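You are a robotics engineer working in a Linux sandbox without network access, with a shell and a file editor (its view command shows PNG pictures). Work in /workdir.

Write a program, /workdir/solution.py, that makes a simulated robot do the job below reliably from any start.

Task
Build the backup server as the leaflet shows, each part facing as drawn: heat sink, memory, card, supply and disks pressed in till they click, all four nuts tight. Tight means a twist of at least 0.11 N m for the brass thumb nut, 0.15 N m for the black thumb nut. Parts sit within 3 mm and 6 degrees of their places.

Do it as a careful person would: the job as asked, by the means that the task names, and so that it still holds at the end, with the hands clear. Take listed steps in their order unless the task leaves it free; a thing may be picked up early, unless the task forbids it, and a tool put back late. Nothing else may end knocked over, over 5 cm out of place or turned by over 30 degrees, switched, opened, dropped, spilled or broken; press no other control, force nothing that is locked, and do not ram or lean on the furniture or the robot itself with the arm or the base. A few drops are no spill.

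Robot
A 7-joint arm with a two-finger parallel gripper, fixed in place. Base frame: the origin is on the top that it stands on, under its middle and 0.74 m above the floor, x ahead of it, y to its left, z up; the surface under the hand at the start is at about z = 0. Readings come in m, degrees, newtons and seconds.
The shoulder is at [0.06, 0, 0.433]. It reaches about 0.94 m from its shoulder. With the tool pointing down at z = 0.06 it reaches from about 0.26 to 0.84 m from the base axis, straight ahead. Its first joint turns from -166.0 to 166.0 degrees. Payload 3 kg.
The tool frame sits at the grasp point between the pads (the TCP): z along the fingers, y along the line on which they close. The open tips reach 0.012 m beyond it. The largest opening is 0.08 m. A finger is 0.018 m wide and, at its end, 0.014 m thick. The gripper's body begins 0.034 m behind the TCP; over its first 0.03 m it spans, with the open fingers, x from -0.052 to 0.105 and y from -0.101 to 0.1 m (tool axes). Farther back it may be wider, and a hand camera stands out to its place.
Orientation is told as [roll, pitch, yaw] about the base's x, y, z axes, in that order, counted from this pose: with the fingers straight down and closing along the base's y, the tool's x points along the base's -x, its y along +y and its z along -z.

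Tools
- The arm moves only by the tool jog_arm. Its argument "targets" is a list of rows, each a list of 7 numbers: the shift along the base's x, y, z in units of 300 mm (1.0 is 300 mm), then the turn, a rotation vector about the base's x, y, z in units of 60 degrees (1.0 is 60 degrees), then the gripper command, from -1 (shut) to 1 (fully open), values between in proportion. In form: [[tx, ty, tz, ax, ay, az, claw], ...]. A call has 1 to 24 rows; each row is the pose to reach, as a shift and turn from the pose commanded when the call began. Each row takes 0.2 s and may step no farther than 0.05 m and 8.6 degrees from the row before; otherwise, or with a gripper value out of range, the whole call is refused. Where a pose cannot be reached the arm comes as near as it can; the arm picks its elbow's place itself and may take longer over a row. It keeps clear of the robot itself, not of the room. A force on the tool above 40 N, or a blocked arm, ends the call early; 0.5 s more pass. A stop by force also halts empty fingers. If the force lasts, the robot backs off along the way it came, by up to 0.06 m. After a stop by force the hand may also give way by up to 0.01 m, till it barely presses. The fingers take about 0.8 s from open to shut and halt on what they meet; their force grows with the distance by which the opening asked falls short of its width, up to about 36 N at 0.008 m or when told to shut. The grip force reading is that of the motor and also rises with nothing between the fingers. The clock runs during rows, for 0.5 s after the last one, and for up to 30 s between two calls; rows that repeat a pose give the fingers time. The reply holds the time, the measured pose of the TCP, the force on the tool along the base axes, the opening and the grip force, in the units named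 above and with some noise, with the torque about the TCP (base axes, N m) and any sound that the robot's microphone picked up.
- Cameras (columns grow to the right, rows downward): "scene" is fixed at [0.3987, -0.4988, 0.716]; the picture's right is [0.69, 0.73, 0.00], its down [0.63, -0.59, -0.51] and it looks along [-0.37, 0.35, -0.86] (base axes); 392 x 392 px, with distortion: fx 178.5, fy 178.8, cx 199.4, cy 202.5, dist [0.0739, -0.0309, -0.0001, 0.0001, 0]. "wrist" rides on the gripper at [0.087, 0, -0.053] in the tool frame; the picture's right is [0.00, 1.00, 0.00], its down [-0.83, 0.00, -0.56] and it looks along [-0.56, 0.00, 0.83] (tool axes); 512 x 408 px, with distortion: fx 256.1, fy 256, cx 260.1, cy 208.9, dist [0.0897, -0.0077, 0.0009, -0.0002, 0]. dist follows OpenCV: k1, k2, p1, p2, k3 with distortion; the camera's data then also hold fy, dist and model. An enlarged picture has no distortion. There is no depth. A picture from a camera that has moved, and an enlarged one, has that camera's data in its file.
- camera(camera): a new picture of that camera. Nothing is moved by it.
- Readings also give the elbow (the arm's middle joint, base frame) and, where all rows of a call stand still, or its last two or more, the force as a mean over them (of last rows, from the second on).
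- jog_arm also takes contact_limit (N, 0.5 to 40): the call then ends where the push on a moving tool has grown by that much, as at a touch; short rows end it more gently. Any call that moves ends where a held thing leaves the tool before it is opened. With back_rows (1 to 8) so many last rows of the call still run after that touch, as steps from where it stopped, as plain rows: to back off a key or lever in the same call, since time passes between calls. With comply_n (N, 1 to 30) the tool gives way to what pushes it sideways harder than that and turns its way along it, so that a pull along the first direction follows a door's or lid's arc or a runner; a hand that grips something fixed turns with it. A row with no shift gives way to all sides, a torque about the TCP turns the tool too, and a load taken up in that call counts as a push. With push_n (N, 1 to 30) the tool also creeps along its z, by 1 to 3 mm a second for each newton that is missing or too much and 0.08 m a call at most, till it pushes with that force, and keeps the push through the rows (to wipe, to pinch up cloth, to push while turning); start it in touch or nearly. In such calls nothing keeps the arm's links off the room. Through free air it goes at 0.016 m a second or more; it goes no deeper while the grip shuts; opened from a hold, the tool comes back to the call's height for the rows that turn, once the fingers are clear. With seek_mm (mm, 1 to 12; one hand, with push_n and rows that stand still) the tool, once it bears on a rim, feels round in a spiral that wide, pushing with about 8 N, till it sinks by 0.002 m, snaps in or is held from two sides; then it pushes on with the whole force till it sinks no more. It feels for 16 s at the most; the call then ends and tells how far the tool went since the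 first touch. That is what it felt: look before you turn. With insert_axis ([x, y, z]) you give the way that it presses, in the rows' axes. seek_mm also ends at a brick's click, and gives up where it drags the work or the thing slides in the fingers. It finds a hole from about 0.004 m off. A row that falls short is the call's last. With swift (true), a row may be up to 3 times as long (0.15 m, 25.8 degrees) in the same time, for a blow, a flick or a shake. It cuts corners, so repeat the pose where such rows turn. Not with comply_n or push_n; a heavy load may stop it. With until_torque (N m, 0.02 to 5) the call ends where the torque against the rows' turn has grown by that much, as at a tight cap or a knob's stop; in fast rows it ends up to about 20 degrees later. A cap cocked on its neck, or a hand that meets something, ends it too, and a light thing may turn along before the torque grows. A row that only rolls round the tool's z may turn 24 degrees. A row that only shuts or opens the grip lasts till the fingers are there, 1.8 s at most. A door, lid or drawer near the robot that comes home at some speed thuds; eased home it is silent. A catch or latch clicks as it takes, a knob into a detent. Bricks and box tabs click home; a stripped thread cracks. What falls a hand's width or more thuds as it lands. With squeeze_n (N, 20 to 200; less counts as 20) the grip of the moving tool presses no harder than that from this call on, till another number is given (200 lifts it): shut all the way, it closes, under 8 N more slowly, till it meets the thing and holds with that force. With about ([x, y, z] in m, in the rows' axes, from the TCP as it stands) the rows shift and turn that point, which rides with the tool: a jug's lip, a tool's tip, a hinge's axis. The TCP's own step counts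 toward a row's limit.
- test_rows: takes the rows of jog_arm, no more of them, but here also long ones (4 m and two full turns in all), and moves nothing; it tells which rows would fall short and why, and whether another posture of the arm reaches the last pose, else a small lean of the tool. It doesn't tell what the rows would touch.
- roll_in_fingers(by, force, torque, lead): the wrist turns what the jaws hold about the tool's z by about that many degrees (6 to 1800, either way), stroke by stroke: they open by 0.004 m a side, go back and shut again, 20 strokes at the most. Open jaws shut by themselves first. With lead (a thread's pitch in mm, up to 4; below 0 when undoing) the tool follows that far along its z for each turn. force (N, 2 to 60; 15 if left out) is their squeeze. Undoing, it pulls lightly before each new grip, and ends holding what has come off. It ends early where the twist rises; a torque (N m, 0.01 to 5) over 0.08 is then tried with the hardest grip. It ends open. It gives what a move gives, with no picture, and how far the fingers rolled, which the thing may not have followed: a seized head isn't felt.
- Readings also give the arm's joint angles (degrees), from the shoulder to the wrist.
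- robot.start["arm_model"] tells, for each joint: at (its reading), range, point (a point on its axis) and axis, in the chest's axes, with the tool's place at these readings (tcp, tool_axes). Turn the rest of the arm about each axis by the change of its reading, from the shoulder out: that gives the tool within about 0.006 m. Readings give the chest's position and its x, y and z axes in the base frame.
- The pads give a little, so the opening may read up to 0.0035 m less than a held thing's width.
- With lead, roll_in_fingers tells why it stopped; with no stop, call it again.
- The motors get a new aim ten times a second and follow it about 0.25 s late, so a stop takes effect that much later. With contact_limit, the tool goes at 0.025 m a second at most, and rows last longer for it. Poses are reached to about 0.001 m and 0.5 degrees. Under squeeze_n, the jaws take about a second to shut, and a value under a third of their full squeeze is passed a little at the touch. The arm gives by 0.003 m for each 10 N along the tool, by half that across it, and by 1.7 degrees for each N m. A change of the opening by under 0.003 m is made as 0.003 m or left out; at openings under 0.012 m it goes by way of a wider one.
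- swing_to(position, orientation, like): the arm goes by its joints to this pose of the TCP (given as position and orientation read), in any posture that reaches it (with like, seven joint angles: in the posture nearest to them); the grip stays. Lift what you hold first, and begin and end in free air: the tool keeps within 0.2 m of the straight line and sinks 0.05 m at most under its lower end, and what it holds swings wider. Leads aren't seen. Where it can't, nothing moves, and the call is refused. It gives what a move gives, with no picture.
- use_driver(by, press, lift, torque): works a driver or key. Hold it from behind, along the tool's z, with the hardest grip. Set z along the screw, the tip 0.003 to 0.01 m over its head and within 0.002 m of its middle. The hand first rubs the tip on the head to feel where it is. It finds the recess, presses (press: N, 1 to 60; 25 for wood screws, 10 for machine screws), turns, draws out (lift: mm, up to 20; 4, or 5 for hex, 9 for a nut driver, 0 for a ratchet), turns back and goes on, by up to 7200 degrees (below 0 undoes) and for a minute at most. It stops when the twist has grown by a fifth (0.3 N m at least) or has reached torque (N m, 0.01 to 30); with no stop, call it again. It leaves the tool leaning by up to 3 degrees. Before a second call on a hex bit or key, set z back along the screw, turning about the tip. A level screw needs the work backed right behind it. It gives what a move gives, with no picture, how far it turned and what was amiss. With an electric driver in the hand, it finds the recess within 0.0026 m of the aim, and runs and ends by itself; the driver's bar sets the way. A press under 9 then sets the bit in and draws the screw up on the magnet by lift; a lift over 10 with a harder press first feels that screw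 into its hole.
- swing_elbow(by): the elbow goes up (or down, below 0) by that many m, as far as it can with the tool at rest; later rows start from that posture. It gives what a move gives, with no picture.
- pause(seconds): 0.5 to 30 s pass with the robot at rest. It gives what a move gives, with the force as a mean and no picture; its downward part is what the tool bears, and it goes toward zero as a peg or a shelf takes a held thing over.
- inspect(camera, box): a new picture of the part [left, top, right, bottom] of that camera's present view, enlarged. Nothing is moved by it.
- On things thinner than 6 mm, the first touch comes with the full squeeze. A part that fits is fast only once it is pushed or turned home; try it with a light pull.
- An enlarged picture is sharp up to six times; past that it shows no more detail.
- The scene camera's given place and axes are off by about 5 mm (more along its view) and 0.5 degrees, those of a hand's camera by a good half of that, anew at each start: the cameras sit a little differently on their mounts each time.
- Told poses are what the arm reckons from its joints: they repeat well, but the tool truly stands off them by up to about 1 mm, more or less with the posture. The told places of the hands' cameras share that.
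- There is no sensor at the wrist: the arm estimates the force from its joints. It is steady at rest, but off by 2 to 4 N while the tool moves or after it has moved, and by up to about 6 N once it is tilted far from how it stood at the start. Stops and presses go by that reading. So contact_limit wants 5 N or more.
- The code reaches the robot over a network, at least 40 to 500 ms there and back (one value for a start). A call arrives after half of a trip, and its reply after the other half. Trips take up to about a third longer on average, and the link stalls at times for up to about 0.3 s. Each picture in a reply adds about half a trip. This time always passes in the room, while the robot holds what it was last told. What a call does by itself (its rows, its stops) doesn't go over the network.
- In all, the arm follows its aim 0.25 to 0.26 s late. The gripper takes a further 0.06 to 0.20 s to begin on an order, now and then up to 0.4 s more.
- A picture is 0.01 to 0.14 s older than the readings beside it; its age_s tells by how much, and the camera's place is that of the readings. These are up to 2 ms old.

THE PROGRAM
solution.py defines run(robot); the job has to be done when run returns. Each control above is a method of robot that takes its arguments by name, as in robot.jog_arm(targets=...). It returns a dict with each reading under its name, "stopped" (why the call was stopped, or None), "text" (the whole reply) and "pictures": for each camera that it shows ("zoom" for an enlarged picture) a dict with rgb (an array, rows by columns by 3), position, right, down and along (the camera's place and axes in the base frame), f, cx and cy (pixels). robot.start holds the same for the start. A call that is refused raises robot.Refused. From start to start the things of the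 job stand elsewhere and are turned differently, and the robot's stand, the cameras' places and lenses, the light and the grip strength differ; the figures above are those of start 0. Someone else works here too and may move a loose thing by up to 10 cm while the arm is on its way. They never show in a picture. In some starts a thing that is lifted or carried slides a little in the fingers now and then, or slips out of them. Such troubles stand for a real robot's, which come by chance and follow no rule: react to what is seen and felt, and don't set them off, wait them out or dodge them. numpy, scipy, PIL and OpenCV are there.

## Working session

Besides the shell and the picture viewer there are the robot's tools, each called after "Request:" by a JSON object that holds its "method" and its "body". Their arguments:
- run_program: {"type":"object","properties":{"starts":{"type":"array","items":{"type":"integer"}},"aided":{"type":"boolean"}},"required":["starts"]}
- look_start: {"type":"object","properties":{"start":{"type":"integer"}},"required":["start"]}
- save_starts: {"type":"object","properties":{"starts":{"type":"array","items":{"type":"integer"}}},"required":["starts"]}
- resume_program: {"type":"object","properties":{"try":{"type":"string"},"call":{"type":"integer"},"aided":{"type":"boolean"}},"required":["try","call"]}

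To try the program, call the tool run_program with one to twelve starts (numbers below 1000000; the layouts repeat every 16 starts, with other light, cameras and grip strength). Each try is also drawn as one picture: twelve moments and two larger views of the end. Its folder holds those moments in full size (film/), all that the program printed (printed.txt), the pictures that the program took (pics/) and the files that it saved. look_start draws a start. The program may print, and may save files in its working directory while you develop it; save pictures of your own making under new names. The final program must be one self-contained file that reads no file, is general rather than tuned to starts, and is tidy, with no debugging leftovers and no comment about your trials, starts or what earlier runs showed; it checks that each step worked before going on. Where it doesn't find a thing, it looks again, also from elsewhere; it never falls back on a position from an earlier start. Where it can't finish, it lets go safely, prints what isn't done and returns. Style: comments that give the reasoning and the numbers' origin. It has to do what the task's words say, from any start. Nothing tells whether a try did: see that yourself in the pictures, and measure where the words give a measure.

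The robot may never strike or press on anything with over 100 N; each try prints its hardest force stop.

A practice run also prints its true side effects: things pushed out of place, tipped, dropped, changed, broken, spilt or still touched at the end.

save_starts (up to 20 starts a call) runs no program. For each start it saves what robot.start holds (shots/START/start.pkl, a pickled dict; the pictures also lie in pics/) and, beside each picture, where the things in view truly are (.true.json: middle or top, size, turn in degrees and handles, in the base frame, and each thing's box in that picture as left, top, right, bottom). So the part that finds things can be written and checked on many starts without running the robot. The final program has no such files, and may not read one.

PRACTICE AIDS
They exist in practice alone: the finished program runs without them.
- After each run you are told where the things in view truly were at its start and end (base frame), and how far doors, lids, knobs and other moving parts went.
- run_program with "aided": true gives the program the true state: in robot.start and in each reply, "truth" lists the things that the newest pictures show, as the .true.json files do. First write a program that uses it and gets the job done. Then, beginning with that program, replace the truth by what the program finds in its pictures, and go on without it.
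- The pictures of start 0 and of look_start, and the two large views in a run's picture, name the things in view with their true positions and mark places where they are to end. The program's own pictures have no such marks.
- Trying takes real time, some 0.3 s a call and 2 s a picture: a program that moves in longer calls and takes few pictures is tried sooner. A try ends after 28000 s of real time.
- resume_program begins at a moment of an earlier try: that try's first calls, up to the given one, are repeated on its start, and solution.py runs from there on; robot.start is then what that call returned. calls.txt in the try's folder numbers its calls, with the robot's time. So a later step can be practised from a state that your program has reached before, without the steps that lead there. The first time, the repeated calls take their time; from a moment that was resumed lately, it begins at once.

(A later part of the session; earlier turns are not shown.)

```bash
cd /workdir; cat src/30_vision.py
```

```text
# ---------------------------------------------------------------------------------------------------------------------
# Seeing: shapes, pictures, and fitting the one to the other
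# ---------------------------------------------------------------------------------------------------------------------

def block(x, y, z, colour=None, is_round=False):
    """A solid in millimetres. Each of x, y, z is a (low, high) pair, or a size about zero."""
    spans = np.array([s if isinstance(s, tuple) else (-s / 2, s / 2) for s in (x, y, z)], float) * MM
    return spans.mean(1), abs(spans[:, 1] - spans[:, 0]) / 2, is_round, colour


def about(middle, size):
    return middle - size / 2, middle + size / 2


def rod(x, y, diameter, z, colour=None):
    return block(about(x, diameter), about(y, diameter), z, colour, True)


def loop(corners):
    """The closed chain of line segments through these points."""
    corners = np.asarray(corners, float)
    return np.stack([corners, np.roll(corners, -1, 0)], 1)


def ring(centre, diameter, axis=2, sides=40, phase=0):
    """A circle or regular polygon drawn on a face, in millimetres."""
    spoke = np.eye(3)[(axis + 1) % 3] * diameter / 2
    return loop((np.array(centre) + rot(axis, phase + np.arange(sides) * 360 / sides) @ spoke) * MM)


def frame(x, y, z):
    """A rectangle drawn on a level face, in millimetres."""
    centre, half = block(x, y, (z, z))[:2]
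    return loop(centre + half * [[1, 1, 0], [-1, 1, 0], [-1, -1, 0], [1, -1, 0]])


class Shape:
    """Blocks and upright rods, with lines drawn on them."""

    CORNERS = np.array(list(itertools.product((-1, 1), repeat=3)))
    EDGES = np.array([(a, b) for a, b in itertools.combinations(CORNERS, 2) if abs(a - b).sum() == 2])

    def __init__(self, solids, lines=()):
        self.centres, self.halves, self.is_round = (np.array([s[i] for s in solids]) for i in range(3))
        self.colours = [s[3] for s in solids]
        lines = list(lines)
        for centre, half, is_round, colour in solids:
            if colour and is_round:
                lines += [ring((centre + end * half * Z) / MM, 2 * half[0] / MM) for end in (-1, 1)]
            elif colour:  # a solid without a colour only hides what is behind it
                lines.append(centre + half * self.EDGES)
        self.lines = np.concatenate(lines + [np.zeros((0, 2, 3))])
        self.low, self.high = (self.centres - self.halves).min(0), (self.centres + self.halves).max(0)
        self.middle, self.radius = (self.low + self.high) / 2, norm(self.high - self.low) / 2
        self.corners = self.middle + (self.high - self.low) / 2 * self.CORNERS

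    def outline(self, eye):
        """All line segments, with the flanks of the rods as seen from this point."""
        seen = self.is_round & np.array([bool(c) for c in self.colours])
        centres, halves = self.centres[seen], self.halves[seen]
        away = (eye - centres) * [1, 1, 0]
        spread = np.degrees(np.arccos(np.minimum(halves[:, 0] / np.maximum(norm(away), 1e-6), 1)))
        flanks = [centres + np.einsum("nij,nj->ni", rot(2, side * spread), unit(away)) * halves[:, :1]
                  for side in (1, -1)]
        return np.concatenate([self.lines] + [np.stack([f - halves * Z, f + halves * Z], 1) for f in flanks])

    def hides(self, eye, points, grown=-0.00015):
        """Which points lie behind a solid, seen from the eye (both in this shape's frame)."""
        halves = np.maximum(self.halves + grown, 0)
        start, way = eye - self.centres, (points - eye)[:, None] + 1e-12
        first, second = (-halves - start) / way, (halves - start) / way
        enter, leave = np.minimum(first, second), np.maximum(first, second)
        a, b = (way[..., :2] ** 2).sum(2), (way[..., :2] * start[:, :2]).sum(2)
        chord = np.sqrt(np.maximum(b * b - a * ((start[:, :2] ** 2).sum(1) - halves[:, 0] ** 2), 0))
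        enter = np.maximum(enter.max(2), np.where(self.is_round, (-b - chord) / a, 0))
        leave = np.minimum(leave.min(2), np.where(self.is_round, (-b + chord) / a, 1))
        return (enter < np.minimum(leave, 1)).any(1)


def spaced(lines, spacing):
    """Evenly spaced places along line segments: the segment's index and the share of its length."""
    lengths = norm(lines[:, 1] - lines[:, 0]) + 1e-9
    ends = np.cumsum(lengths)
    places = np.arange(spacing / 2, ends[-1], spacing)
    index = np.searchsorted(ends, places)
    return index, 1 - (ends[index] - places) / lengths[index]


def along(lines, index, share):
    way = lines[index, 1] - lines[index, 0]
    return lines[index, 0] + share[:, None] * way, unit(way)


# Hue (degrees), saturation and brightness of each material, as seen against the table's own grey in varied light.
ANY_HUE, DIRECTIONS = (-180, 180), 8
COLOURS = {"brass": ((34, 50), (0.4, 1), (0.3, 9)), "yellow": ((44, 54), (0.4, 1), (0.5, 9)),
           "orange": ((14, 27), (0.55, 1), (0.4, 9)), "copper": ((12, 30), (0.5, 1), (0.15, 9)),
           "red": ((-14, 5), (0.35, 1), (0.2, 9)), "green": ((130, 180), (0.25, 1), (0.1, 1)),
           "blue": ((219, 232), (0.5, 1), (0.35, 9)), "black": (ANY_HUE, (0, 0.3), (0, 0.5)),
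           "graphite": (ANY_HUE, (0, 0.3), (0, 0.72)), "dark": (ANY_HUE, (0, 0.2), (0, 0.45)), "grey": (ANY_HUE, (0, 0.17), (0.15, 1.2)),
           "steel": (ANY_HUE, (0, 0.2), (0.2, 9)), "pale": (ANY_HUE, (0, 0.18), (0.65, 9)),
           "mat": ((203, 219), (0.25, 0.65), (0.3, 1.3)), "ground": (ANY_HUE, (0, 0.15), (0.5, 9))}
LAYERS = {colour: DIRECTIONS + i for i, colour in enumerate(COLOURS)}


def within(values, limits, softness):
    return np.clip(1 + np.minimum(values - limits[0], limits[1] - values) / softness, 0, 1)


def table_grey(views):
    """The table fills most of the brighter, colourless part of the pictures."""
    pixels = np.concatenate([view.rgb[::6, ::6].reshape(-1, 3) for view in views]).astype(float)
    light = pixels.mean(1)
    tint = pixels.std(1) / (light + 5)
    bright = light >= np.median(light)
    return np.median(pixels[bright & (tint <= np.percentile(tint[bright], 70))], 0)


class View:
    """A picture without distortion. `screens` lists (shape, pose) pairs that may stand in front of things."""

    def __init__(self, picture, mount, screens=(), white=None):
        axes = Rotation.from_matrix(np.array([picture[name] for name in ("right", "down", "along")]).T).as_matrix()
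        self.told = Pose(picture["position"], axes)
        self.camera = self.told @ mount
        self.f, self.centre = picture["f"], np.array([picture["cx"], picture["cy"]]) - 0.2
        self.rgb = picture["rgb"]
        self.size = np.array(self.rgb.shape[1::-1])
        self.screens, self.white, self.maps = list(screens), white, {}
        # The power lifts the edges between the many dark faces. The tensor sums squared slopes over the colours.
        tone = cv2.GaussianBlur(((self.rgb.astype(np.float32) + 8) / 263) ** 0.6, (0, 0), 0.7)
        du, dv = (cv2.Scharr(tone, -1, *order) / 32 for order in ((1, 0), (0, 1)))
        self.tensor = np.stack([(du * du).sum(2), (du * dv).sum(2), (dv * dv).sum(2)], 2)
        grain = np.sqrt(np.percentile(self.tensor[..., 0] + self.tensor[..., 2], 30))
        self.faint = 0.004 + 2 * grain  # an edge of this slope counts half

    def project(self, points):
        local = (points - self.camera.t) @ self.camera.R
        return local[..., :2] / np.maximum(local[..., 2:], 0.01) * self.f + self.centre

    def shows(self, pixels, margin=3):
        return ((pixels >= margin) & (pixels <= self.size - 1 - margin)).all(-1)

    def slope(self, tensor, normals):
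        """The picture's slope across an edge with this normal, less what runs the other way."""
        u, v = normals[..., 0], normals[..., 1]
        across = tensor[..., 0] * u * u + 2 * tensor[..., 1] * u * v + tensor[..., 2] * v * v
        return np.sqrt(np.maximum(across - 4 * (tensor[..., 0] + tensor[..., 2] - across), 0))

    def strength(self, slope):
        return slope ** 2 / (slope ** 2 + self.faint ** 2)

    def clues(self, cell):
        """Maps of how much each edge direction and each plain colour shows within about a cell (pixels) of a place."""
        if not self.maps:
            angles = np.arange(DIRECTIONS) * np.pi / DIRECTIONS
            edges = [self.strength(self.slope(self.tensor, np.array([-np.sin(a), np.cos(a)], np.float32)) / 2)
                     for a in angles]
            plain = 1 - 0.5 * self.strength(np.sqrt(self.tensor[..., 0] + self.tensor[..., 2]) / 3)
            balanced = cv2.GaussianBlur(((self.rgb + 4.0) / (self.white + 4)).astype(np.float32), (0, 0), 0.7)
            hue, saturation, brightness = cv2.split(cv2.cvtColor(balanced, cv2.COLOR_RGB2HSV))
            colours = [plain * within(wrap(hue - sum(h) / 2) + sum(h) / 2, h, 6) * within(saturation, s, 0.12)
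                       * within(brightness, b, 0.15) for h, s, b in COLOURS.values()]
            colours[-1] = np.maximum(*colours[-2:])  # a mat is ground too
            self.maps[1] = (np.stack(edges + colours, 2) * 255).astype(np.uint8)
        cell = int(round(1.4 ** round(math.log(max(cell, 1), 1.4))))  # few sizes, so that the maps can be kept
        if cell not in self.maps:
            pooled = cv2.dilate(self.maps[1], np.ones((cell // 2 * 2 + 1,) * 2, np.uint8))
            self.maps[cell] = np.ascontiguousarray(pooled[::cell // 3 + 1, ::cell // 3 + 1])
        return self.maps[cell], cell // 3 + 1

    def in_sight(self, shape, pose, points):
        """Which points of a placed shape this picture shows."""
        seen = self.shows(self.project(pose @ points))
        seen[seen] = ~shape.hides(pose.inv @ self.camera.t, points[seen])
        for screen, place in self.screens:
            if screen is not shape or norm(place.t - pose.t) > 0.006:
                seen[seen] = ~screen.hides(place.inv @ self.camera.t, (place.inv @ pose) @ points[seen])
        return seen

    def cover(self, shape, pose):
        """The share of a shape's edges that is neither out of the picture nor behind something else."""
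        points = along(shape.lines, *spaced(shape.lines, norm(shape.lines[:, 1] - shape.lines[:, 0]).sum() / 300))[0]
        return self.in_sight(shape, pose, points).sum() / max((~shape.hides(pose.inv @ self.camera.t, points)).sum(), 1)

    def edge_samples(self, shape, pose, count):
        """About so many places on the shape's edges that are in sight, as `spaced` gives them, and the lines."""
        lines = shape.outline(pose.inv @ self.camera.t)
        pixel = norm(pose @ shape.middle - self.camera.t) / self.f
        index, share = spaced(lines, max(3 * pixel, norm(lines[:, 1] - lines[:, 0]).sum() / (8 * count)))
        points, tangents = along(lines, index, share)
        # An edge that points at the camera is too short in the picture to tell anything.
        seen = abs((unit(points - pose.inv @ self.camera.t) * tangents).sum(1)) < 0.96
        seen[seen] = self.in_sight(shape, pose, points[seen])
        chosen = np.flatnonzero(seen)
        chosen = chosen[np.linspace(0, len(chosen) - 1, min(count, len(chosen))).astype(int)]
        return lines, index[chosen], share[chosen]

    def normals(self, points, tangents):
        way = unit(self.project(points + tangents * 1e-4) - self.project(points))
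        return np.stack([-way[..., 1], way[..., 0]], -1)

    def nearest_edges(self, pixels, normals, reach):
        """For each half pixel within reach along each normal: the offset and strength of the nearest edge."""
        offsets = np.arange(-2 * reach, 2 * reach + 1) / 2
        probes = (pixels[:, None] + normals[:, None] * offsets[:, None]).astype(np.float32)
        slope = self.slope(cv2.remap(self.tensor, probes, None, cv2.INTER_CUBIC), normals[:, None])
        before, after = np.roll(slope, 1, 1), np.roll(slope, -1, 1)
        peak = (slope > before) & (slope >= after) & (slope > 0.4 * self.faint)
        peak[:, [0, -1]] = False
        exact = offsets + 0.25 * (after - before) / np.maximum(2 * slope - before - after, 1e-9)
        column = np.arange(len(offsets))
        left = np.maximum.accumulate(np.where(peak, column, -999), 1)
        right = np.minimum.accumulate(np.where(peak, column, 999)[:, ::-1], 1)[:, ::-1]
        nearest = np.clip(np.where(column - left <= right - column, left, right), 0, column[-1])
        return (np.take_along_axis(np.where(peak, exact, 999), nearest, 1),
                np.take_along_axis(self.strength(slope) * peak, nearest, 1))


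def nudged(pose, pivot, change):
    """A pose shifted (m) and turned (degrees) about a point, all in its own frame."""
    turn = turn_by(change[3:])
    return pose @ Pose(change[:3] + pivot - turn @ pivot, turn)


def fit(shape, guess, views, spread, pivot=None, count=400):
    """The pose near a guess at which a shape's edges lie on the pictures' edges, and the share of them that do.

    `spread` tells how far the guess may be off (one sigma): mm along and degrees about the shape's own axes.
    """
    spread = np.array(spread, float) * [MM, MM, MM, 1, 1, 1]
    pivot = shape.middle if pivot is None else pivot
    random = np.random.default_rng(0)
    change, share = np.zeros(6), 0.0  # in units of the spread
    for scatter, tries, widths in ((1, 600, (4, 3, 2, 1.5, 1)), (0.2, 60, (2, 1.5, 1, 0.8)), (0, 1, (1, 0.8, 0.8))):
        pose = nudged(guess, pivot, change * spread)
        steps = [nudged(guess, pivot, (change + 0.01 * e) * spread) for e in np.eye(6)]
        samples = []
        for view in views:
            points, tangents = along(*view.edge_samples(shape, pose, count // len(views)))
            if len(points):
                pixels, normals = view.project(pose @ points), view.normals(pose @ points, tangents @ pose.R.T)
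                rates = np.stack([((view.project(p @ points) - pixels) * normals).sum(1) / 0.01 for p in steps], 1)
                samples.append((view, pixels, normals, rates))
        if sum(len(s[1]) for s in samples) < 12:
            return guess, 0.0
        rates = np.concatenate([s[3] for s in samples])
        reach = int(np.clip(3 * scatter * np.percentile(norm(rates), 80), 0, 70)) + 4
        offset, strength = map(np.concatenate, zip(*(v.nearest_edges(p, n, reach) for v, p, n, _ in samples)))
        row = np.arange(len(rates))
        products = (rates[:, :, None] * rates[:, None]).reshape(-1, 36)

        def match(moves, width):
            expected = moves @ rates.T
            column = np.clip(np.rint(2 * (expected + reach)).astype(int), 0, 4 * reach)
            found = offset[row, column]
            return found, strength[row, column] * np.exp(-0.5 * ((found - expected) / width) ** 2)

        # Thin walls give many parallel edges to lock on wrongly, so many starts compete and the worse half drops out.
        moves = random.normal(0, 1, (tries, 6)) * scatter * np.linspace(0, 1.5, tries)[:, None] ** 0.5
        trust = 150 / max(len(rates), 60)  # neighbouring samples err together: all count as some 40 at half a pixel
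        for width in widths:
            for _ in range(2):
                found, weight = match(moves, width)
                weight = weight * trust / width ** 2
                moves = np.linalg.solve((weight @ products).reshape(-1, 6, 6) + np.eye(6),
                                        ((weight * found) @ rates - change)[..., None])[..., 0]
            shares = match(moves, min(width, 1.5))[1].mean(1)
            order = np.argsort(0.004 * norm(change + moves) ** 2 - shares)[:len(moves) // 2 + 1]
            moves, share = moves[order], shares[order[0]]
        change = change + moves[0]
    return nudged(guess, pivot, change * spread), share


def calibrate(shape, guess, views):
    """How the camera truly sits on its mount, and the pose of a shape that stands flat, from views with many yaws."""
    sightings = []
    for view in views:
        own, share = fit(shape, guess, [view], (4, 4, 3, 0.4, 0.4, 0.7), count=600)
        points, tangents = along(*view.edge_samples(shape, own, 150))
        if share > 0.4 and len(points) > 100:
            sightings.append((view, points, view.project(own @ points), view.normals(own @ points, tangents @ own.R.T)))
    if len(sightings) < 3:
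        raise Trouble("saw the chassis too seldom to set up the camera")
    # The mount is off by some 3 mm and 0.3 degrees; the shape's height and slant are those of the table.
    spread = np.array([3 * MM] * 3 + [0.4] * 3 + [10 * MM, 10 * MM, 0.02 * MM, 0.01, 0.01, 3])

    def unpack(x):
        x = x * spread
        return Pose(x[:3], turn_by(x[3:6])), nudged(Pose(guess.t * [1, 1, 0], rot(2, guess.yaw)), 0 * Z, x[6:])

    def misses(x):
        mount, pose = unpack(x)
        result = [x]
        for view, points, pixels, normals in sightings:
            view.camera = view.told @ mount
            result.append(((view.project(pose @ points) - pixels) * normals).sum(1))
        return np.concatenate(result)

    return unpack(least_squares(misses, np.zeros(12), loss="soft_l1").x)


class Sketch:
    """A shape in one way of resting, boiled down to sample points for a quick search over a wide area.

    There are three groups of samples: edges, faces in the shape's most telling colour, and its other faces together
    with the bare ground around it.
    """

    SECTORS, SLANTS = 12, np.array([0, 20, 38, 55])  # the directions for which it is known what is in sight

    def __init__(self, shape, key_colour, turn):
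        self.shape, self.key_layer = shape, LAYERS[key_colour]
        middle = turn @ shape.middle
        self.rest = Pose([-middle[0], -middle[1], -(shape.corners @ turn.T)[:, 2].min()], turn)
        self.middle, half = self.rest @ shape.middle, abs(self.rest @ shape.corners).max(0)
        self.radius = norm(half[:2])
        random = np.random.default_rng(0)
        eyes = [self.rest.inv @ (self.middle + rot(2, 360 * i / self.SECTORS) @ rot(1, slant) @ Z * 0.4)
                for slant in self.SLANTS for i in range(self.SECTORS)]

        def group(points, extras, weights=1):
            """The points most often in sight, in random order, with their tangents or layers and their sight table."""
            sight = np.array([~shape.hides(eye, points) for eye in eyes])
            often = sight.mean(0)
            chosen = np.argsort(-np.log(random.random(len(points))) / (weights * often ** 2 + 1e-9))[:120]
            chosen = chosen[often[chosen] > 0.05]
            return self.rest @ points[chosen], extras[chosen], sight[:, chosen]

        def on_faces(colour):
            solids = random.choice([i for i, c in enumerate(shape.colours) if c == colour], 250)
            halves = shape.halves[solids]
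            areas = np.cumsum(halves.prod(1)[:, None] / halves * (1 + 8 * abs(turn[2])), 1)  # tops are lit best
            axis = (random.random((250, 1)) * areas[:, 2:] > areas).sum(1)
            spot = random.uniform(-0.65, 0.65, (250, 3))
            spot[np.arange(250), axis] = random.choice(SIDES, 250)
            flank = shape.is_round[solids] & (axis < 2)
            spot[flank, :2] = unit(spot[flank, :2])
            return shape.centres[solids] + spot * halves

        lines = shape.outline(eyes[0])
        points, tangents = along(lines, *spaced(lines, norm(lines[:, 1] - lines[:, 0]).sum() / 500))
        others = sorted(set(shape.colours) - {None, key_colour})
        border = frame(2 * half[0] / MM + 16, 2 * half[1] / MM + 16, 0)
        ground = self.rest.inv @ along(border, random.integers(0, 4, 250), random.random(250))[0]
        layers = np.repeat([LAYERS[colour] for colour in others + ["ground"]], 250)
        self.groups = [group(points, tangents @ turn.T), group(on_faces(key_colour), np.full(250, self.key_layer)),
                       group(np.concatenate([on_faces(colour) for colour in others] + [ground]), layers)]

    def pose(self, place):
        return Pose(place[:3], rot(2, place[3])) @ self.rest

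    def promising(self, spots, views):
        """The spots on the table near which some picture shows both an edge and the key colour."""
        wanted = np.zeros(len(spots), bool)
        for view in views:
            middles = np.c_[spots, np.full(len(spots), self.middle[2] * 1.5)]
            pixels = view.project(middles)
            inside = np.flatnonzero(view.shows(pixels, 0))
            maps, stride = view.clues(2 * self.radius * view.f / view.camera.t[2])
            near = maps[tuple((pixels[inside, ::-1] // stride).astype(int).T)]
            wanted[inside] |= (near[:, self.key_layer] > 110) & (near[:, :DIRECTIONS].max(1) > 128)
        return spots[wanted]

    def rate(self, places, views, tolerance, count):
        """How well the pictures agree at each place (rows of x, y, z, yaw), from 0 to 1."""
        totals, counts = np.zeros((2, 3, len(places)))
        cos, sin = np.cos(np.radians(places[:, 3])), np.sin(np.radians(places[:, 3]))
        terms = np.c_[places[:, :3], cos, sin, np.ones(len(places))].astype(np.float32)
        middles = places[:, :3] + self.middle
        for view in views:
            margin = -0.6 * self.shape.radius * view.f / norm(view.camera.t - middles)[:, None]
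            inside = np.flatnonzero(view.shows(view.project(middles), margin))
            if not len(inside):
                continue
            maps, stride = view.clues(tolerance * view.f / np.median(norm(view.camera.t - middles[inside])))

            def in_camera(vectors, are_points, rows):
                """A turn about z and a shift are linear in `terms`, so one product places all samples."""
                basis = [np.tile(axis * are_points, (len(vectors), 1)) for axis in (X, Y, Z)]
                basis += [vectors * [1, 1, 0], np.cross(Z, vectors), vectors * Z - are_points * view.camera.t]
                return terms[rows] @ (np.array(basis) @ view.camera.R).transpose(2, 0, 1).astype(np.float32)

            for rows in np.array_split(inside, len(inside) * count // 40000 + 1):
                towards = unit(view.camera.t - middles[rows])
                bearing = np.degrees(np.arctan2(towards[:, 1], towards[:, 0])) - places[rows, 3]
                slant = np.searchsorted((self.SLANTS[1:] + self.SLANTS[:-1]) / 2, np.degrees(np.arccos(towards[:, 2])))
                direction = slant * self.SECTORS + np.rint(bearing / 360 * self.SECTORS).astype(int) % self.SECTORS
                for i, (points, extras, sight) in enumerate(self.groups):
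                    used = slice(count if i == 0 else count // 2)
                    x, y, z = in_camera(points[used], 1, rows)
                    x, y, layer = x / np.maximum(z, 0.01), y / np.maximum(z, 0.01), extras[used]
                    if i == 0:
                        dx, dy, dz = in_camera(extras[used], 0, rows)
                        angle = np.arctan2(dy - y * dz, dx - x * dz)
                        layer = (angle * (DIRECTIONS / np.pi) + (DIRECTIONS + 0.5)).astype(np.int32) % DIRECTIONS
                    u, v = ((w * (view.f / stride) + float(c / stride + 1.5)).astype(np.int32) - 1
                            for w, c in zip((x, y), view.centre))
                    seen = (sight[direction, used] & (u >= 0) & (u < maps.shape[1]) & (v >= 0) & (v < maps.shape[0]))
                    values = maps.take((v * maps.shape[1] + u) * maps.shape[2] + layer, mode="clip")
                    totals[i, rows] += (values * seen).sum(1) / 255
                    counts[i, rows] += seen.sum(1)
        # What is hardly in any picture must not score by luck.
        return np.cbrt((totals / (counts + 0.05 * count)).prod(0))

    def search(self, views, spots, heights, period, most):
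        """The best distinct places. `spots` gives the (x, y) to try for a grid step; the grid is refined by halves."""
        step = np.clip(self.radius / 8, 0.005, 0.012)
        yaws = np.linspace(0, period, max(round(np.radians(period) * self.radius / step), 1), endpoint=False)
        steps = np.array([step, step, 0, period / len(yaws)])
        ground = self.promising(spots(step), views)
        if not len(ground):
            return []
        levels = np.unique(np.round(np.array(heights) / 0.02) * 0.02 + 0.004)
        places = np.concatenate([np.c_[ground, np.tile([z, yaw], (len(ground), 1))] for z in levels for yaw in yaws])
        for count, keep in ((12, len(places) // 8 + 3000), (40, 1500)):
            places = places[np.argsort(-self.rate(places, views, 1.6 * step, count))[:keep]]
        places = np.concatenate([places[abs(places[:, 2] - z) < 0.0125] * [1, 1, 0, 1] + [0, 0, z, 0] for z in heights])
        while steps[0] > 0.0016:
            steps = steps / 2
            children = np.unique(np.array(list(itertools.product((-0.5, 0.5), repeat=4))) * steps, axis=0)
            places = (places[:, None] + children).reshape(-1, 4)
            places = places[np.argsort(-self.rate(places, views, 1.5 * steps[0], 50 if steps[0] > 0.0016 else 120))]
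            # Only a few of each neighbourhood go on, so that one good find does not crowd out the others.
            cells = np.floor(places / [0.012, 0.012, 1, 30]).astype(int) @ [1, 1000, 0, 1000000]
            order = np.argsort(cells, kind="stable")
            rank = np.arange(len(order)) - np.searchsorted(cells[order], cells[order])
            places = places[np.sort(order[rank < 8])[:500]]
        best = []
        while len(places) and len(best) < most:
            best.append(places[0])
            turned = abs(wrap(places[:, 3] - places[0, 3], period or 1)) > 25
            places = places[(norm(places[:, :2] - places[0, :2]) > max(0.006, self.radius / 3)) | turned]
        return best
```

```bash
cd /workdir; cat src/40_parts.py src/45_scene.py
```

```text
# ---------------------------------------------------------------------------------------------------------------------
# The kit. Sizes are measured from close pictures, to about 0.1 mm. Each part's origin is the middle of its underside,
# and its axes are those of the chassis when it faces as the leaflet draws it: x towards the disks, y to the supply.
# ---------------------------------------------------------------------------------------------------------------------

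FLOOR, STANDOFF, BOARD_TOP, SHOULDER_OF_POST = 8, 15, 3, 108.7
BOARD_PLACE = (-82, -35)
HOLES = ((-53, -50), (53, 44))  # in the board; the studs stand under them
STUD_TOP, POST_TOP = 30, 131
SOCKET, CHIPSET, CARD_SLOT, MEMORY_SLOTS = (32, -30), (-17, -9), (-52, -4), ((-16, 28), (-16, 51))
SUPPLY_PLACE, FAN_PLACES, POSTS = (-85, 73), ((12, -50), (12, 50)), ((76, -90), (76, 90))
BAYS = [(100, 26 * (i - 2.5)) for i in range(6)]
DISK_ORDER = ("blue", "orange", "blue", "blue", "orange", "blue")


def pockets(places, length, width, z, colour):
    """Solids and lines of pockets. Their rims are flat for 1.65 mm and then slope inwards, to lead a part in."""
    return ([block(about(x, length), about(y, width), z, colour) for x, y in places],
            [frame(about(x, length - 3.3), about(y, width - 3.3), z[1]) for x, y in places])


def assembled(*groups):
    return Shape(*([item for group in groups for item in group[i]] for i in range(2)))


def chassis_shape():
    x, y = (-155, 155), (-110.6, 108)
    walls = [block(span, y, (0, 22), "steel") for span in ((-155, -152.3), (152.3, 155))]
    walls += [block(x, span, (0, 22), "steel") for span in ((-110.6, -107.9), (105.3, 108))]
    solids, lines = walls + [block(x, y, (0, FLOOR))], [frame((-152.3, 152.3), (-107.9, 105.3), FLOOR)]
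    for hole in itertools.product(*zip(*HOLES)):
        place = np.add(BOARD_PLACE, hole)
        solids.append(rod(*place, 11.2, (FLOOR, STANDOFF), "brass"))
        if hole in HOLES:
            solids.append(rod(*place, 4.9, (STANDOFF, STUD_TOP - 1.6), "steel"))
    for place in POSTS:
        solids += [rod(*place, 10.4, (FLOOR, SHOULDER_OF_POST)),
                   rod(*place, 6, (SHOULDER_OF_POST, POST_TOP - 1.7), "steel")]
        top = ring((*place, SHOULDER_OF_POST), 12.1, sides=6, phase=30)
        lines += [top, np.stack([top[:, 0], top[:, 0] * [1, 1, 0] + FLOOR * MM * Z], 1)]
    return assembled((solids, lines), pockets([SUPPLY_PLACE], 117.3, 51.3, (FLOOR, 22), "steel"),
                     pockets(FAN_PLACES, 22.2, 57.2, (FLOOR, 32), "black"),
                     pockets(BAYS, 79, 21.1, (FLOOR, 63), "dark"))


def board_shape():
    x, y = SOCKET
    solids = [block(130, 125, (0, BOARD_TOP), "green"),
              block(about(CHIPSET[0], 22), about(CHIPSET[1], 22), (BOARD_TOP, 23), "black"),
              block(about(x, 13.6), about(y, 13.6), (BOARD_TOP, 3.2), "dark"),
              block(about(x, 35.4), about(y, 35.4), (BOARD_TOP, 3.1), "brass")]
    for a in SIDES:
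        solids += [block(about(x + a * 19.8, 1.8), about(y, 41.4), (BOARD_TOP, 6), "pale"),
                   block(about(x, 41.4), about(y + a * 19.8, 1.8), (BOARD_TOP, 6), "pale")]
        for b in SIDES:  # the corner brackets that take the heat sink
            solids += [block(about(x + a * 25.8, 1.6), about(y + b * 21.1, 11), (BOARD_TOP, 15), "black"),
                       block(about(x + a * 21.1, 11), about(y + b * 25.8, 1.6), (BOARD_TOP, 15), "black")]
    return assembled((solids, [ring((*hole, BOARD_TOP), 6.8) for hole in HOLES]),
                     pockets([CARD_SLOT], 10.55, 51.25, (BOARD_TOP, 10), "pale"),
                     pockets(MEMORY_SLOTS, 75.2, 10.55, (BOARD_TOP, 10), "blue"))


def disk_shape(colour):
    label = [loop(np.array([[-29.5, y, 13.3], [29.5, y, 13.3], [29.5, y, 86.7], [-29.5, y, 86.7]]) * MM)
             for y in (-5.9, 5.9)]
    return Shape([block(69.7, 11.8, (0, 94.8), "steel"), block(69.7, 11.8, (94.8, 100), colour),
                  block((3.2, 32.6), 9.6, (100, 119.6), colour), block(71, 13, (0, 20))], label)


def nut_shape(head, neck, neck_height, bore, colour):
    top = neck_height + 10
    return Shape([rod(0, 0, head, (neck_height, top), colour), rod(0, 0, neck, (0, neck_height), colour)],
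                 [ring((0, 0, z), bore) for z in (0, top)])


RESTS = {"upright": np.eye(3), "on +x": rot(1, 90), "on -x": rot(1, -90), "on +y": rot(0, -90), "on -y": rot(0, 90),
         "upside down": rot(1, 180)}


class Kind:
    """A sort of part: its looks, its bulk, the turn after which it is the same again, and how many the kit has."""

    def __init__(self, name, colour, shape, hull, period, count=1):
        self.name, self.colour, self.shape, self.hull = name, colour, shape, Boxes.of(hull)
        self.period, self.count = period, count
        # Nuts are round, and the tall brass ones often lie on their sides.
        self.rests = ["upright", "on +x", "upside down"] if period == 0 else list(RESTS)
        self.usual_rests = self.rests[:2 if colour == "brass" else 1]


def span(place, length, width, low, high):
    return *about(place[0], length), *about(place[1], width), low, high


MIDDLE = (0, 0)
CHASSIS = Kind("chassis", "dark", chassis_shape(),
               [(-155, 155, -111, 108, 0, FLOOR), (-155, -152, -111, 108, 0, 22), (152, 155, -111, 108, 0, 22),
                (-155, 155, -111, -108, 0, 22), (-155, 155, 105, 108, 0, 22), (60.5, 139.5, -76, 76, 0, 63),
                span(SUPPLY_PLACE, 117, 51, 0, 22)] + [span(p, 22, 57, 0, 32) for p in FAN_PLACES]
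               + [span(p, 11, 11, 0, SHOULDER_OF_POST) for p in POSTS] + [span(p, 6, 6, 0, POST_TOP) for p in POSTS]
               + [span(np.add(BOARD_PLACE, h), 5, 5, 0, STUD_TOP) for h in HOLES], 360)
BOARD = Kind("mainboard", "green", board_shape(),
             [span(MIDDLE, 130, 125, 0, BOARD_TOP), span(CHIPSET, 22, 22, 0, 23), span(CARD_SLOT, 10.5, 51, 0, 10),
              span(SOCKET, 41, 41, 0, BOARD_TOP)] + [span(p, 75, 10.5, 0, 10) for p in MEMORY_SLOTS]
             + [span(np.add(SOCKET, (a * 21, b * 21)), 11, 11, 0, 15) for a in SIDES for b in SIDES], 360)
BRASS_NUT = Kind("brass thumb nut", "brass", nut_shape(19, 12.8, 12.1, 5.5, "brass"), [span(MIDDLE, 17.5, 17.5, 0, 22)], 0, 2)
PROCESSOR = Kind("processor", "pale", Shape([block(33.8, 33.8, (0, 1.5), "green"), block(32.3, 32.3, (1.5, 6), "pale")]),
                 [span(MIDDLE, 34, 34, 0, 6)], 90)
HEAT_SINK = Kind("heat sink", "copper", Shape([block(45.8, 45.7, (0, 5.5), "copper")]
                                    + [block(46, about(4.04 * (i - 5.5), 1.75), (5.5, 32), "copper") for i in range(12)]),
                 [span(MIDDLE, 46, 46, 0, 32)], 180)
MEMORY = Kind("memory module", "green", Shape([block(68, 1.6, (0, 30), "green"), block(69, 4, (0, 7))]
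                                     + [block(about(16 * (i - 1.5), 12), 3.7, (11, 27.1), "black") for i in range(4)]),
              [span(MIDDLE, 68, 3.7, 0, 30)], 180, 2)
CARD = Kind("card", "red", Shape([block(1.65, 44, (0, 46.1), "red"), block(13.8, (-21.8, -3.1), (28.3, 43.9), "steel"),
                           block(3.7, (0, 16.1), (14.2, 31.1), "black"), block(4, 45, (0, 7))]),
            [span(MIDDLE, 3.7, 44, 0, 46), (-7, 7, -22, -3, 28, 44)], 360)
SUPPLY = Kind("power supply", "yellow", Shape([block(109.2, 43.3, (0, 39.8), "black"),
                                     block((-49.7, 5.7), 32.2, (39.8, 39.9), "yellow")]),
              [span(MIDDLE, 110, 44, 0, 40)], 360)
FAN = Kind("fan", "grey", Shape([block(15.1, 50, (0, 50.1), "grey"), block(16, 51, (0, 9))], [ring((x, 0, 25.1), 45.8, 0) for x in (-7.5, 7.5)]),
           [span(MIDDLE, 15, 50, 0, 50)], 180, 2)
DISKS = {colour: Kind(colour + " disk", colour, disk_shape(colour), [span(MIDDLE, 70, 12, 0, 100), (3, 33, -5, 5, 100, 120)],
                      360, DISK_ORDER.count(colour)) for colour in ("orange", "blue")}
BAR = Kind("clamp bar", "yellow", Shape([block(16, 202.2, (0, 9.6), "yellow")], [ring((0, y, 9.6), 7.7) for y in (-90, 90)]),
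           [span(MIDDLE, 16, 202, 0, 10)], 180)
BLACK_NUT = Kind("black thumb nut", "graphite", nut_shape(24, 13.6, 8.1, 6.5, "graphite"), [span(MIDDLE, 22, 22, 0, 18)], 0, 2)
# The leaflet is an A3 sheet that leans back at 60 degrees, 8 mm up from where its plane meets the table.
LEAFLET_SLOPE = Pose(R=rot(0, 60)) @ at(0, 8, 0)
LEAFLET_FRAMES = [frame(420, (0, 297), 0), frame(402, (8, 94), 0), frame(402, (95, 182), 0), frame((-122, -41), (8, 182), 0)]
LEAFLET = Kind("leaflet", "pale", Shape([block(420, (4, 5), (0, 1))], [LEAFLET_SLOPE @ f for f in LEAFLET_FRAMES]), [], 360)
LEAFLET.hull = Boxes.join([Boxes.of([(-212, 212, 0, 299, -150, 0)]).placed(LEAFLET_SLOPE), Boxes.of([(-212, 212, 3, 160, 0, 8)])])
LEAFLET_SHEET = Shape([block(420, (0, 297), (-2, 0))])
LEAFLET_GROUND = Boxes.of([(-212, 212, 0, 400, 0, 8)])  # covered by it, or out of reach behind it
# Large things come first, so that small ones are not mistaken for details of them.
KINDS = [BOARD, SUPPLY, BAR, *DISKS.values(), HEAT_SINK, CARD, MEMORY, FAN, PROCESSOR, BRASS_NUT, BLACK_NUT]


# ---------------------------------------------------------------------------------------------------------------------
# The scene: what lies where
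# ---------------------------------------------------------------------------------------------------------------------

MAT, STAND = 8 * MM, 16 * MM  # heights of the mats, and of the processor's stand on one
TABLE = Boxes.of([(-1000, 1000, -1000, 1000, -100, 0)])
# Before anything is known: the tallest part is 131 mm, and the leaflet stands somewhere beyond half a metre.
ANY_PART = Boxes.of([(-1000, 1000, -1000, 1000, -100, 140)])
UNKNOWN_ROOM = Boxes.join([ANY_PART] + [Boxes.of([(500, 1000, -200, 200, 0, 270)]).placed(at(0, 0, 0, a)) for a in (-70, -35, 0, 35)])
# Places to look down from, in the chassis' frame (mm): over the mats at its two ends, then farther afield.
LOOKOUTS = [(320, -90), (290, 100), (-300, 70), (-330, -130), (-430, 40), (-200, -60), (0, -20), (200, 20), (400, 130),
            (500, -180), (200, -260), (-200, -260), (-500, -180)]
SURVEY_HEIGHT = 0.36


class Thing:
    def __init__(self, kind, pose):
        self.kind, self.pose = kind, pose
        self.fitted = False  # True once it is built in
        self.level = None  # the height of what it was set down on
        self.origin = None  # where it was last picked up

    @property
    def hull(self):
        return self.kind.hull.placed(self.pose)

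    @property
    def middle(self):
        return self.pose @ self.kind.shape.middle

    @property
    def lowest(self):
        hull = self.hull
        return (hull.centres[:, 2] - (abs(hull.axes[:, 2]) * hull.halves).sum(1)).min()

    def flattened(self):
        """The same part turned about its middle till it lies level, and which of its axes is then upright."""
        up = np.argmax(abs(self.pose.R[2]))
        upward = self.pose.R[:, up] * np.sign(self.pose.R[2, up])
        turn = Rotation.align_vectors([Z], [upward])[0].as_matrix() @ self.pose.R
        return Thing(self.kind, Pose(self.middle - turn @ self.kind.shape.middle, turn)), np.arange(3) == up

    def gap_to(self, boxes):
        return self.kind.hull.gaps(self.pose.t[None], self.pose.R[None], boxes)[0]


def grid(centre, radius, step):
    line = np.arange(-radius, radius + step, step)
    spots = np.stack(np.meshgrid(line, line), -1).reshape(-1, 2)
    return spots[norm(spots) <= radius] + centre[:2]


class Scene:
    """Takes pictures with the wrist camera and keeps track of the things that they show."""

    def __init__(self, arm):
        self.arm = arm
        self.lens = arm.robot.start["pictures"]["wrist"]
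        self.camera = arm.pose.inv @ View(self.lens, Pose()).told  # in the tool frame
        self.mount, self.white = Pose(), None
        self.chassis = self.leaflet = self.last_seen = None
        self.things, self.sketches = [], {}

    def obstacles(self, *without):
        if self.leaflet is None:
            return UNKNOWN_ROOM
        return Boxes.join([TABLE, self.leaflet.hull] + [t.hull for t in self.things if t not in without])

    def screens(self):
        pads = fingers(self.arm.width)
        hand = Shape([(c, h + 0.001, False, None) for c, h in zip(pads.centres, pads.halves)])
        sheet = [(LEAFLET_SHEET, self.leaflet.pose @ LEAFLET_SLOPE)] if self.leaflet else []
        return [(hand, self.arm.pose)] + sheet + [(thing.kind.shape, thing.pose) for thing in self.things]

    def shoot(self, box):
        picture = self.arm.robot.inspect(camera="wrist", box=[int(round(b)) for b in box])["pictures"]["zoom"]
        return View(picture, self.mount, self.screens(), self.white)

    def wide(self):
        return self.shoot([0, 0, *self.lens["rgb"].shape[1::-1]])

    def quarters(self):
        half = np.array(self.lens["rgb"].shape[1::-1]) // 2
        return [self.shoot([*(corner * half), *((corner + 1) * half)]) for corner in np.array([[0, 0], [1, 0], [0, 1], [1, 1]])]

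    def close_up(self, points, margin):
        """A picture enlarged as far as it still takes in these points with a margin (m); sharp up to six times."""
        local = (self.arm.pose @ self.camera @ self.mount).inv @ points
        depth = np.maximum(local[:, 2:], 0.02)
        flat = local[:, :2] / depth
        pixels = flat * (1 + self.lens["dist"][0] * np.minimum(norm(flat), 1.3) ** 2)[:, None] * self.lens["f"]
        size = np.array(self.lens["rgb"].shape[1::-1])
        low, high = (np.clip(pick(pixels + side * margin / depth * self.lens["f"], 0) + (self.lens["cx"], self.lens["cy"]), 0, size)
                     for pick, side in ((np.min, -1), (np.max, 1)))
        extent = size * max(((high - low) / size).max(), 1 / 6)
        corner = np.clip((low + high - extent) / 2, 0, size - extent)
        return self.shoot([*corner, *(corner + extent)])

    def go_look(self, target, distance, slant=0):
        """Brings the camera's axis onto a point, by the easiest yaw. Returns whether it got there."""
        clearance = Clearance(Boxes.join([self.obstacles(), ANY_PART]), self.arm.opening)
        ahead = math.degrees(math.atan2(target[1], target[0]))
        tilt = math.degrees(math.acos(self.camera.R[2, 2]))
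        for turn in (0, 35, -35, 70, -70, 110, -110, 180):
            R = tool_turn(ahead + turn, tilt - slant)
            pose = Pose(target - R @ (self.camera @ (distance * Z)), R)
            if (clearance.are_open(*clearance.gaps(*stack([pose])))[0] and clearance.joint_room([pose]) > 4
                    and self.arm.travel([pose], clearance)):
                return True
        return False

    def sketch(self, kind, rest):
        if (kind, rest) not in self.sketches:
            self.sketches[kind, rest] = Sketch(kind.shape, kind.colour, RESTS[rest])
        return self.sketches[kind, rest]

    def tint(self, kind, pose, views):
        """The share of a part's most telling colour that the pictures show where it should be."""
        sketch = self.sketch(kind, "upright")
        points = sketch.rest.inv @ sketch.groups[1][0]
        values = []
        for view in views:
            maps, stride = view.clues(2)
            pixels = view.project(pose @ points[view.in_sight(kind.shape, pose, points)])
            values += list(maps[(*(np.rint(pixels[:, ::-1]).astype(int) // stride).T, sketch.key_layer)])
        return np.sum(values, dtype=float) / 255 / (len(values) + 3)

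    def measure(self, kind, guess, views, spread, pivot=None):
        """A part's pose near a guess, and how sure that is, from 0 to 1."""
        views = [v for v in views if v.shows(v.project(guess @ kind.shape.middle), -0.5 * kind.shape.radius * v.f / 0.3)] or views
        pose, share = fit(kind.shape, guess, views, spread, pivot)
        return pose, share * min(1, 0.3 + 1.2 * self.tint(kind, pose, views))

    def candidates(self, kind, views, spots, rests):
        """Where the pictures may show a part of this kind: (sureness, pose), best first."""
        found = []
        heights = [0, MAT] + [STAND] * (kind is PROCESSOR)
        for rest in rests:
            sketch = self.sketch(kind, rest)
            places = sketch.search(views, spots, heights, kind.period if rest == "upright" else 360, 2 * kind.count + 2)
            for place, rating in zip(places, sketch.rate(np.array(places).reshape(-1, 4), views, 0.002, 120)):
                if rating > 0.45:
                    tip = 1.5 if rest == "upright" else 6
                    pose, sureness = self.measure(kind, sketch.pose(place), views, (1.5, 1.5, 2.5, tip, tip, 3))
                    found.append((math.sqrt(sureness * rating), pose))
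        return sorted(found, key=lambda entry: -entry[0])

    def set_up(self):
        """Finds the chassis, learns from it how the camera is mounted, and finds the leaflet behind it."""
        self.arm.set_opening(0)
        views = []
        for bearing in (0, -35, 35, -70, 70):
            if self.go_look(rot(2, bearing) @ [0.35, 0, 0], 0.42):
                views.append(self.wide())
                self.white = table_grey(views)
                for view in views:
                    view.white = self.white
                sketch = self.sketch(CHASSIS, "upright")
                places = sketch.search(views, lambda step: grid(np.array([0.3, 0]), 0.3, step), [0], 360, 3)
                found = [fit(CHASSIS.shape, sketch.pose(p), views[-1:], (4, 4, 3, 0.4, 0.4, 1)) for p in places]
                pose, share = max(found, key=lambda entry: entry[1], default=(None, 0))
                LOG("chassis", [round(f[1], 2) for f in found])
                if share > 0.45:
                    break
        else:
            raise Trouble("the chassis is not to be seen")
        # Rolling the hand on the spot shows the camera's place about the tool's axis.
        bearing = math.degrees(math.atan2(pose.t[1], pose.t[0]))
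        for yaw in (-85, -10, 65, 140):
            tool = Pose(rot(2, bearing) @ [0.375, 0, 0.26], tool_turn(bearing + yaw))
            if self.arm.travel([tool], Clearance(UNKNOWN_ROOM, 0)):
                views.append(self.wide())
        self.mount, pose = calibrate(CHASSIS.shape, pose, views)
        self.chassis = Thing(CHASSIS, pose)
        self.chassis.fitted = True
        self.things.append(self.chassis)
        for view in views:
            view.camera = view.told @ self.mount
            view.screens.append((CHASSIS.shape, pose))
        found = [fit(LEAFLET.shape, pose @ at(x, y, 0), views, (20, 5, 0.3, 0.1, 0.1, 3))
                 for x in (-40, 0, 40) for y in range(135, 250, 12)]
        place, share = max(found, key=lambda entry: entry[1])
        LOG("mount", self.mount.t / MM, turn_between(np.eye(3), self.mount.R), "chassis", pose.t / MM, pose.yaw,
            "leaflet", (pose.inv @ place).t / MM, (pose.inv @ place).yaw, sorted(round(f[1], 2) for f in found)[::-4])
        # A leaflet that was not made out is taken to stand as near as it can.
        self.leaflet = Thing(LEAFLET, place if share > 0.4 else pose @ at(0, 135, 0))

    def missing(self):
        return [kind for kind in KINDS if sum(thing.kind is kind for thing in self.things) < kind.count]

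    def free_spots(self, centre, radius):
        """A function that gives, for a grid step, the spots around a point that nothing known stands on."""
        def spots(step):
            places = grid(centre, radius, step)
            taken = Boxes.join([t.hull for t in self.things] + [LEAFLET_GROUND.placed(self.leaflet.pose)])
            offsets = np.pad(places[:, None] - taken.centres[:, :2], ((0, 0), (0, 0), (0, 1)))
            return places[(abs(np.einsum("kji,nkj->nki", taken.axes, offsets)) > taken.halves + 0.004).any(2).all(1)]
        return spots

    def scan(self, centre, radius, kinds, fallen):
        """Looks for the missing parts from where the camera is, and checks each in an enlarged picture."""
        views, refuted = self.quarters(), []
        for kind in kinds:
            known = -1
            while kind in self.missing() and known < len(self.things):  # one find may bring out another behind it
                known = len(self.things)
                for promise, guess in self.candidates(kind, views, self.free_spots(centre, radius), kind.rests if fallen else kind.usual_rests):
                    thing = Thing(kind, guess)
                    if (promise < 0.45 or kind not in self.missing() or thing.gap_to(self.obstacles()) < -0.004
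                            or any(norm(other.middle - thing.middle) < 0.004 and other.kind is kind for other in refuted)):
                        continue
                    view = self.close_up(guess @ kind.shape.corners, 0.01)
                    sureness = self.examine(thing, view) * view.cover(kind.shape, thing.pose) ** 0.5
                    LOG("  %s %s %.2f %.2f" % (view.name, kind.name, promise, sureness), (thing.middle / MM).round(), round(thing.pose.yaw), round(thing.pose.tilt))
                    if sureness > 0.5 and sureness * promise > 0.38:
                        self.things.append(thing)
                        for view in views:
                            view.screens.append((kind.shape, thing.pose))
                    else:
                        refuted.append(Thing(kind, guess))

    def examine(self, thing, view):
        """Corrects a loose part's pose from a close picture; returns how sure that is."""
        kind, found = thing.kind, []
        levels = (0, MAT) + (STAND,) * (kind is PROCESSOR) if thing.level is None else (thing.level,)
        for guess in [thing.pose] + [thing.pose @ at(0, 0, 0, 180)] * (kind.period == 360):
            for spread, doubt in (((4, 4, 5, 12, 12, 6), 0.14), ((2.5, 2.5, 3, 2, 2, 3), 0.1)):
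                free, sureness = self.measure(kind, guess, [view], spread)
                found.append((sureness - doubt, sureness, free))
            # One picture tells distance and slant poorly. If the part may well lie flat at a known level, it does.
            for start, level in itertools.product((guess, free), levels):
                flat, upright = Thing(kind, start).flattened()
                sight = flat.middle - view.camera.t
                spread = np.r_[np.where(upright, 0.2, 2), np.where(upright, 2.5, 0.05)]
                pose, sureness = self.measure(kind, flat.pose.shifted(sight * (level - flat.lowest) / sight[2]), [view], spread)
                found.append((sureness, sureness, pose))
        _, sureness, pose = max(found, key=lambda entry: entry[0])
        LOG("  examine", view.name, kind.name, [round(float(f[1]), 2) for f in found], pose.t / MM, round(pose.yaw), round(pose.tilt, 1))
        if kind.period == 0 and pose.tilt > 10:  # a round part's spin is free, so its y is taken to be level
            pose = pose @ at(0, 0, 0, math.degrees(math.atan2(pose.R[2, 1], pose.R[2, 0])))
        if sureness > 0.45:
            thing.pose = pose
        return sureness

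    def refresh(self, thing):
        """Measures a loose part anew from close by; returns whether it is still about there."""
        view = self.close_up(thing.pose @ thing.kind.shape.corners, 0.012)
        view.screens = [(shape, pose) for shape, pose in view.screens if pose is not thing.pose]
        return self.examine(thing, view) > 0.45

    def lose(self, thing):
        self.things.remove(thing)
        self.last_seen = thing.middle

    def loose(self, kind):
        return [thing for thing in self.things if thing.kind is kind and not thing.fitted]

    def survey(self, kinds, fallen=False):
        """Looks over the table, from more and more places, till no part of these kinds is missing."""
        self.arm.set_opening(0)
        for x, y in LOOKOUTS:
            target = self.chassis.pose @ (np.array([x, y, 0]) * MM)
            if set(kinds) & set(self.missing()) and self.go_look(target, SURVEY_HEIGHT):
                self.scan(target, 0.25, kinds, fallen)

    def find_again(self, kind):
        """Looks for a missing part round where it was last seen, and then all over the table, however it lies."""
        self.arm.set_opening(0)
        for aside in ((0, 0, 0), (0.06, 0.07, 0), (0.06, -0.07, 0)) if self.last_seen is not None else ():
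            if kind in self.missing() and self.go_look(self.last_seen * [1, 1, 0] + aside, SURVEY_HEIGHT):
                self.scan(self.last_seen, 0.18, [kind], True)
        self.last_seen = None
        self.survey([kind], True)
```

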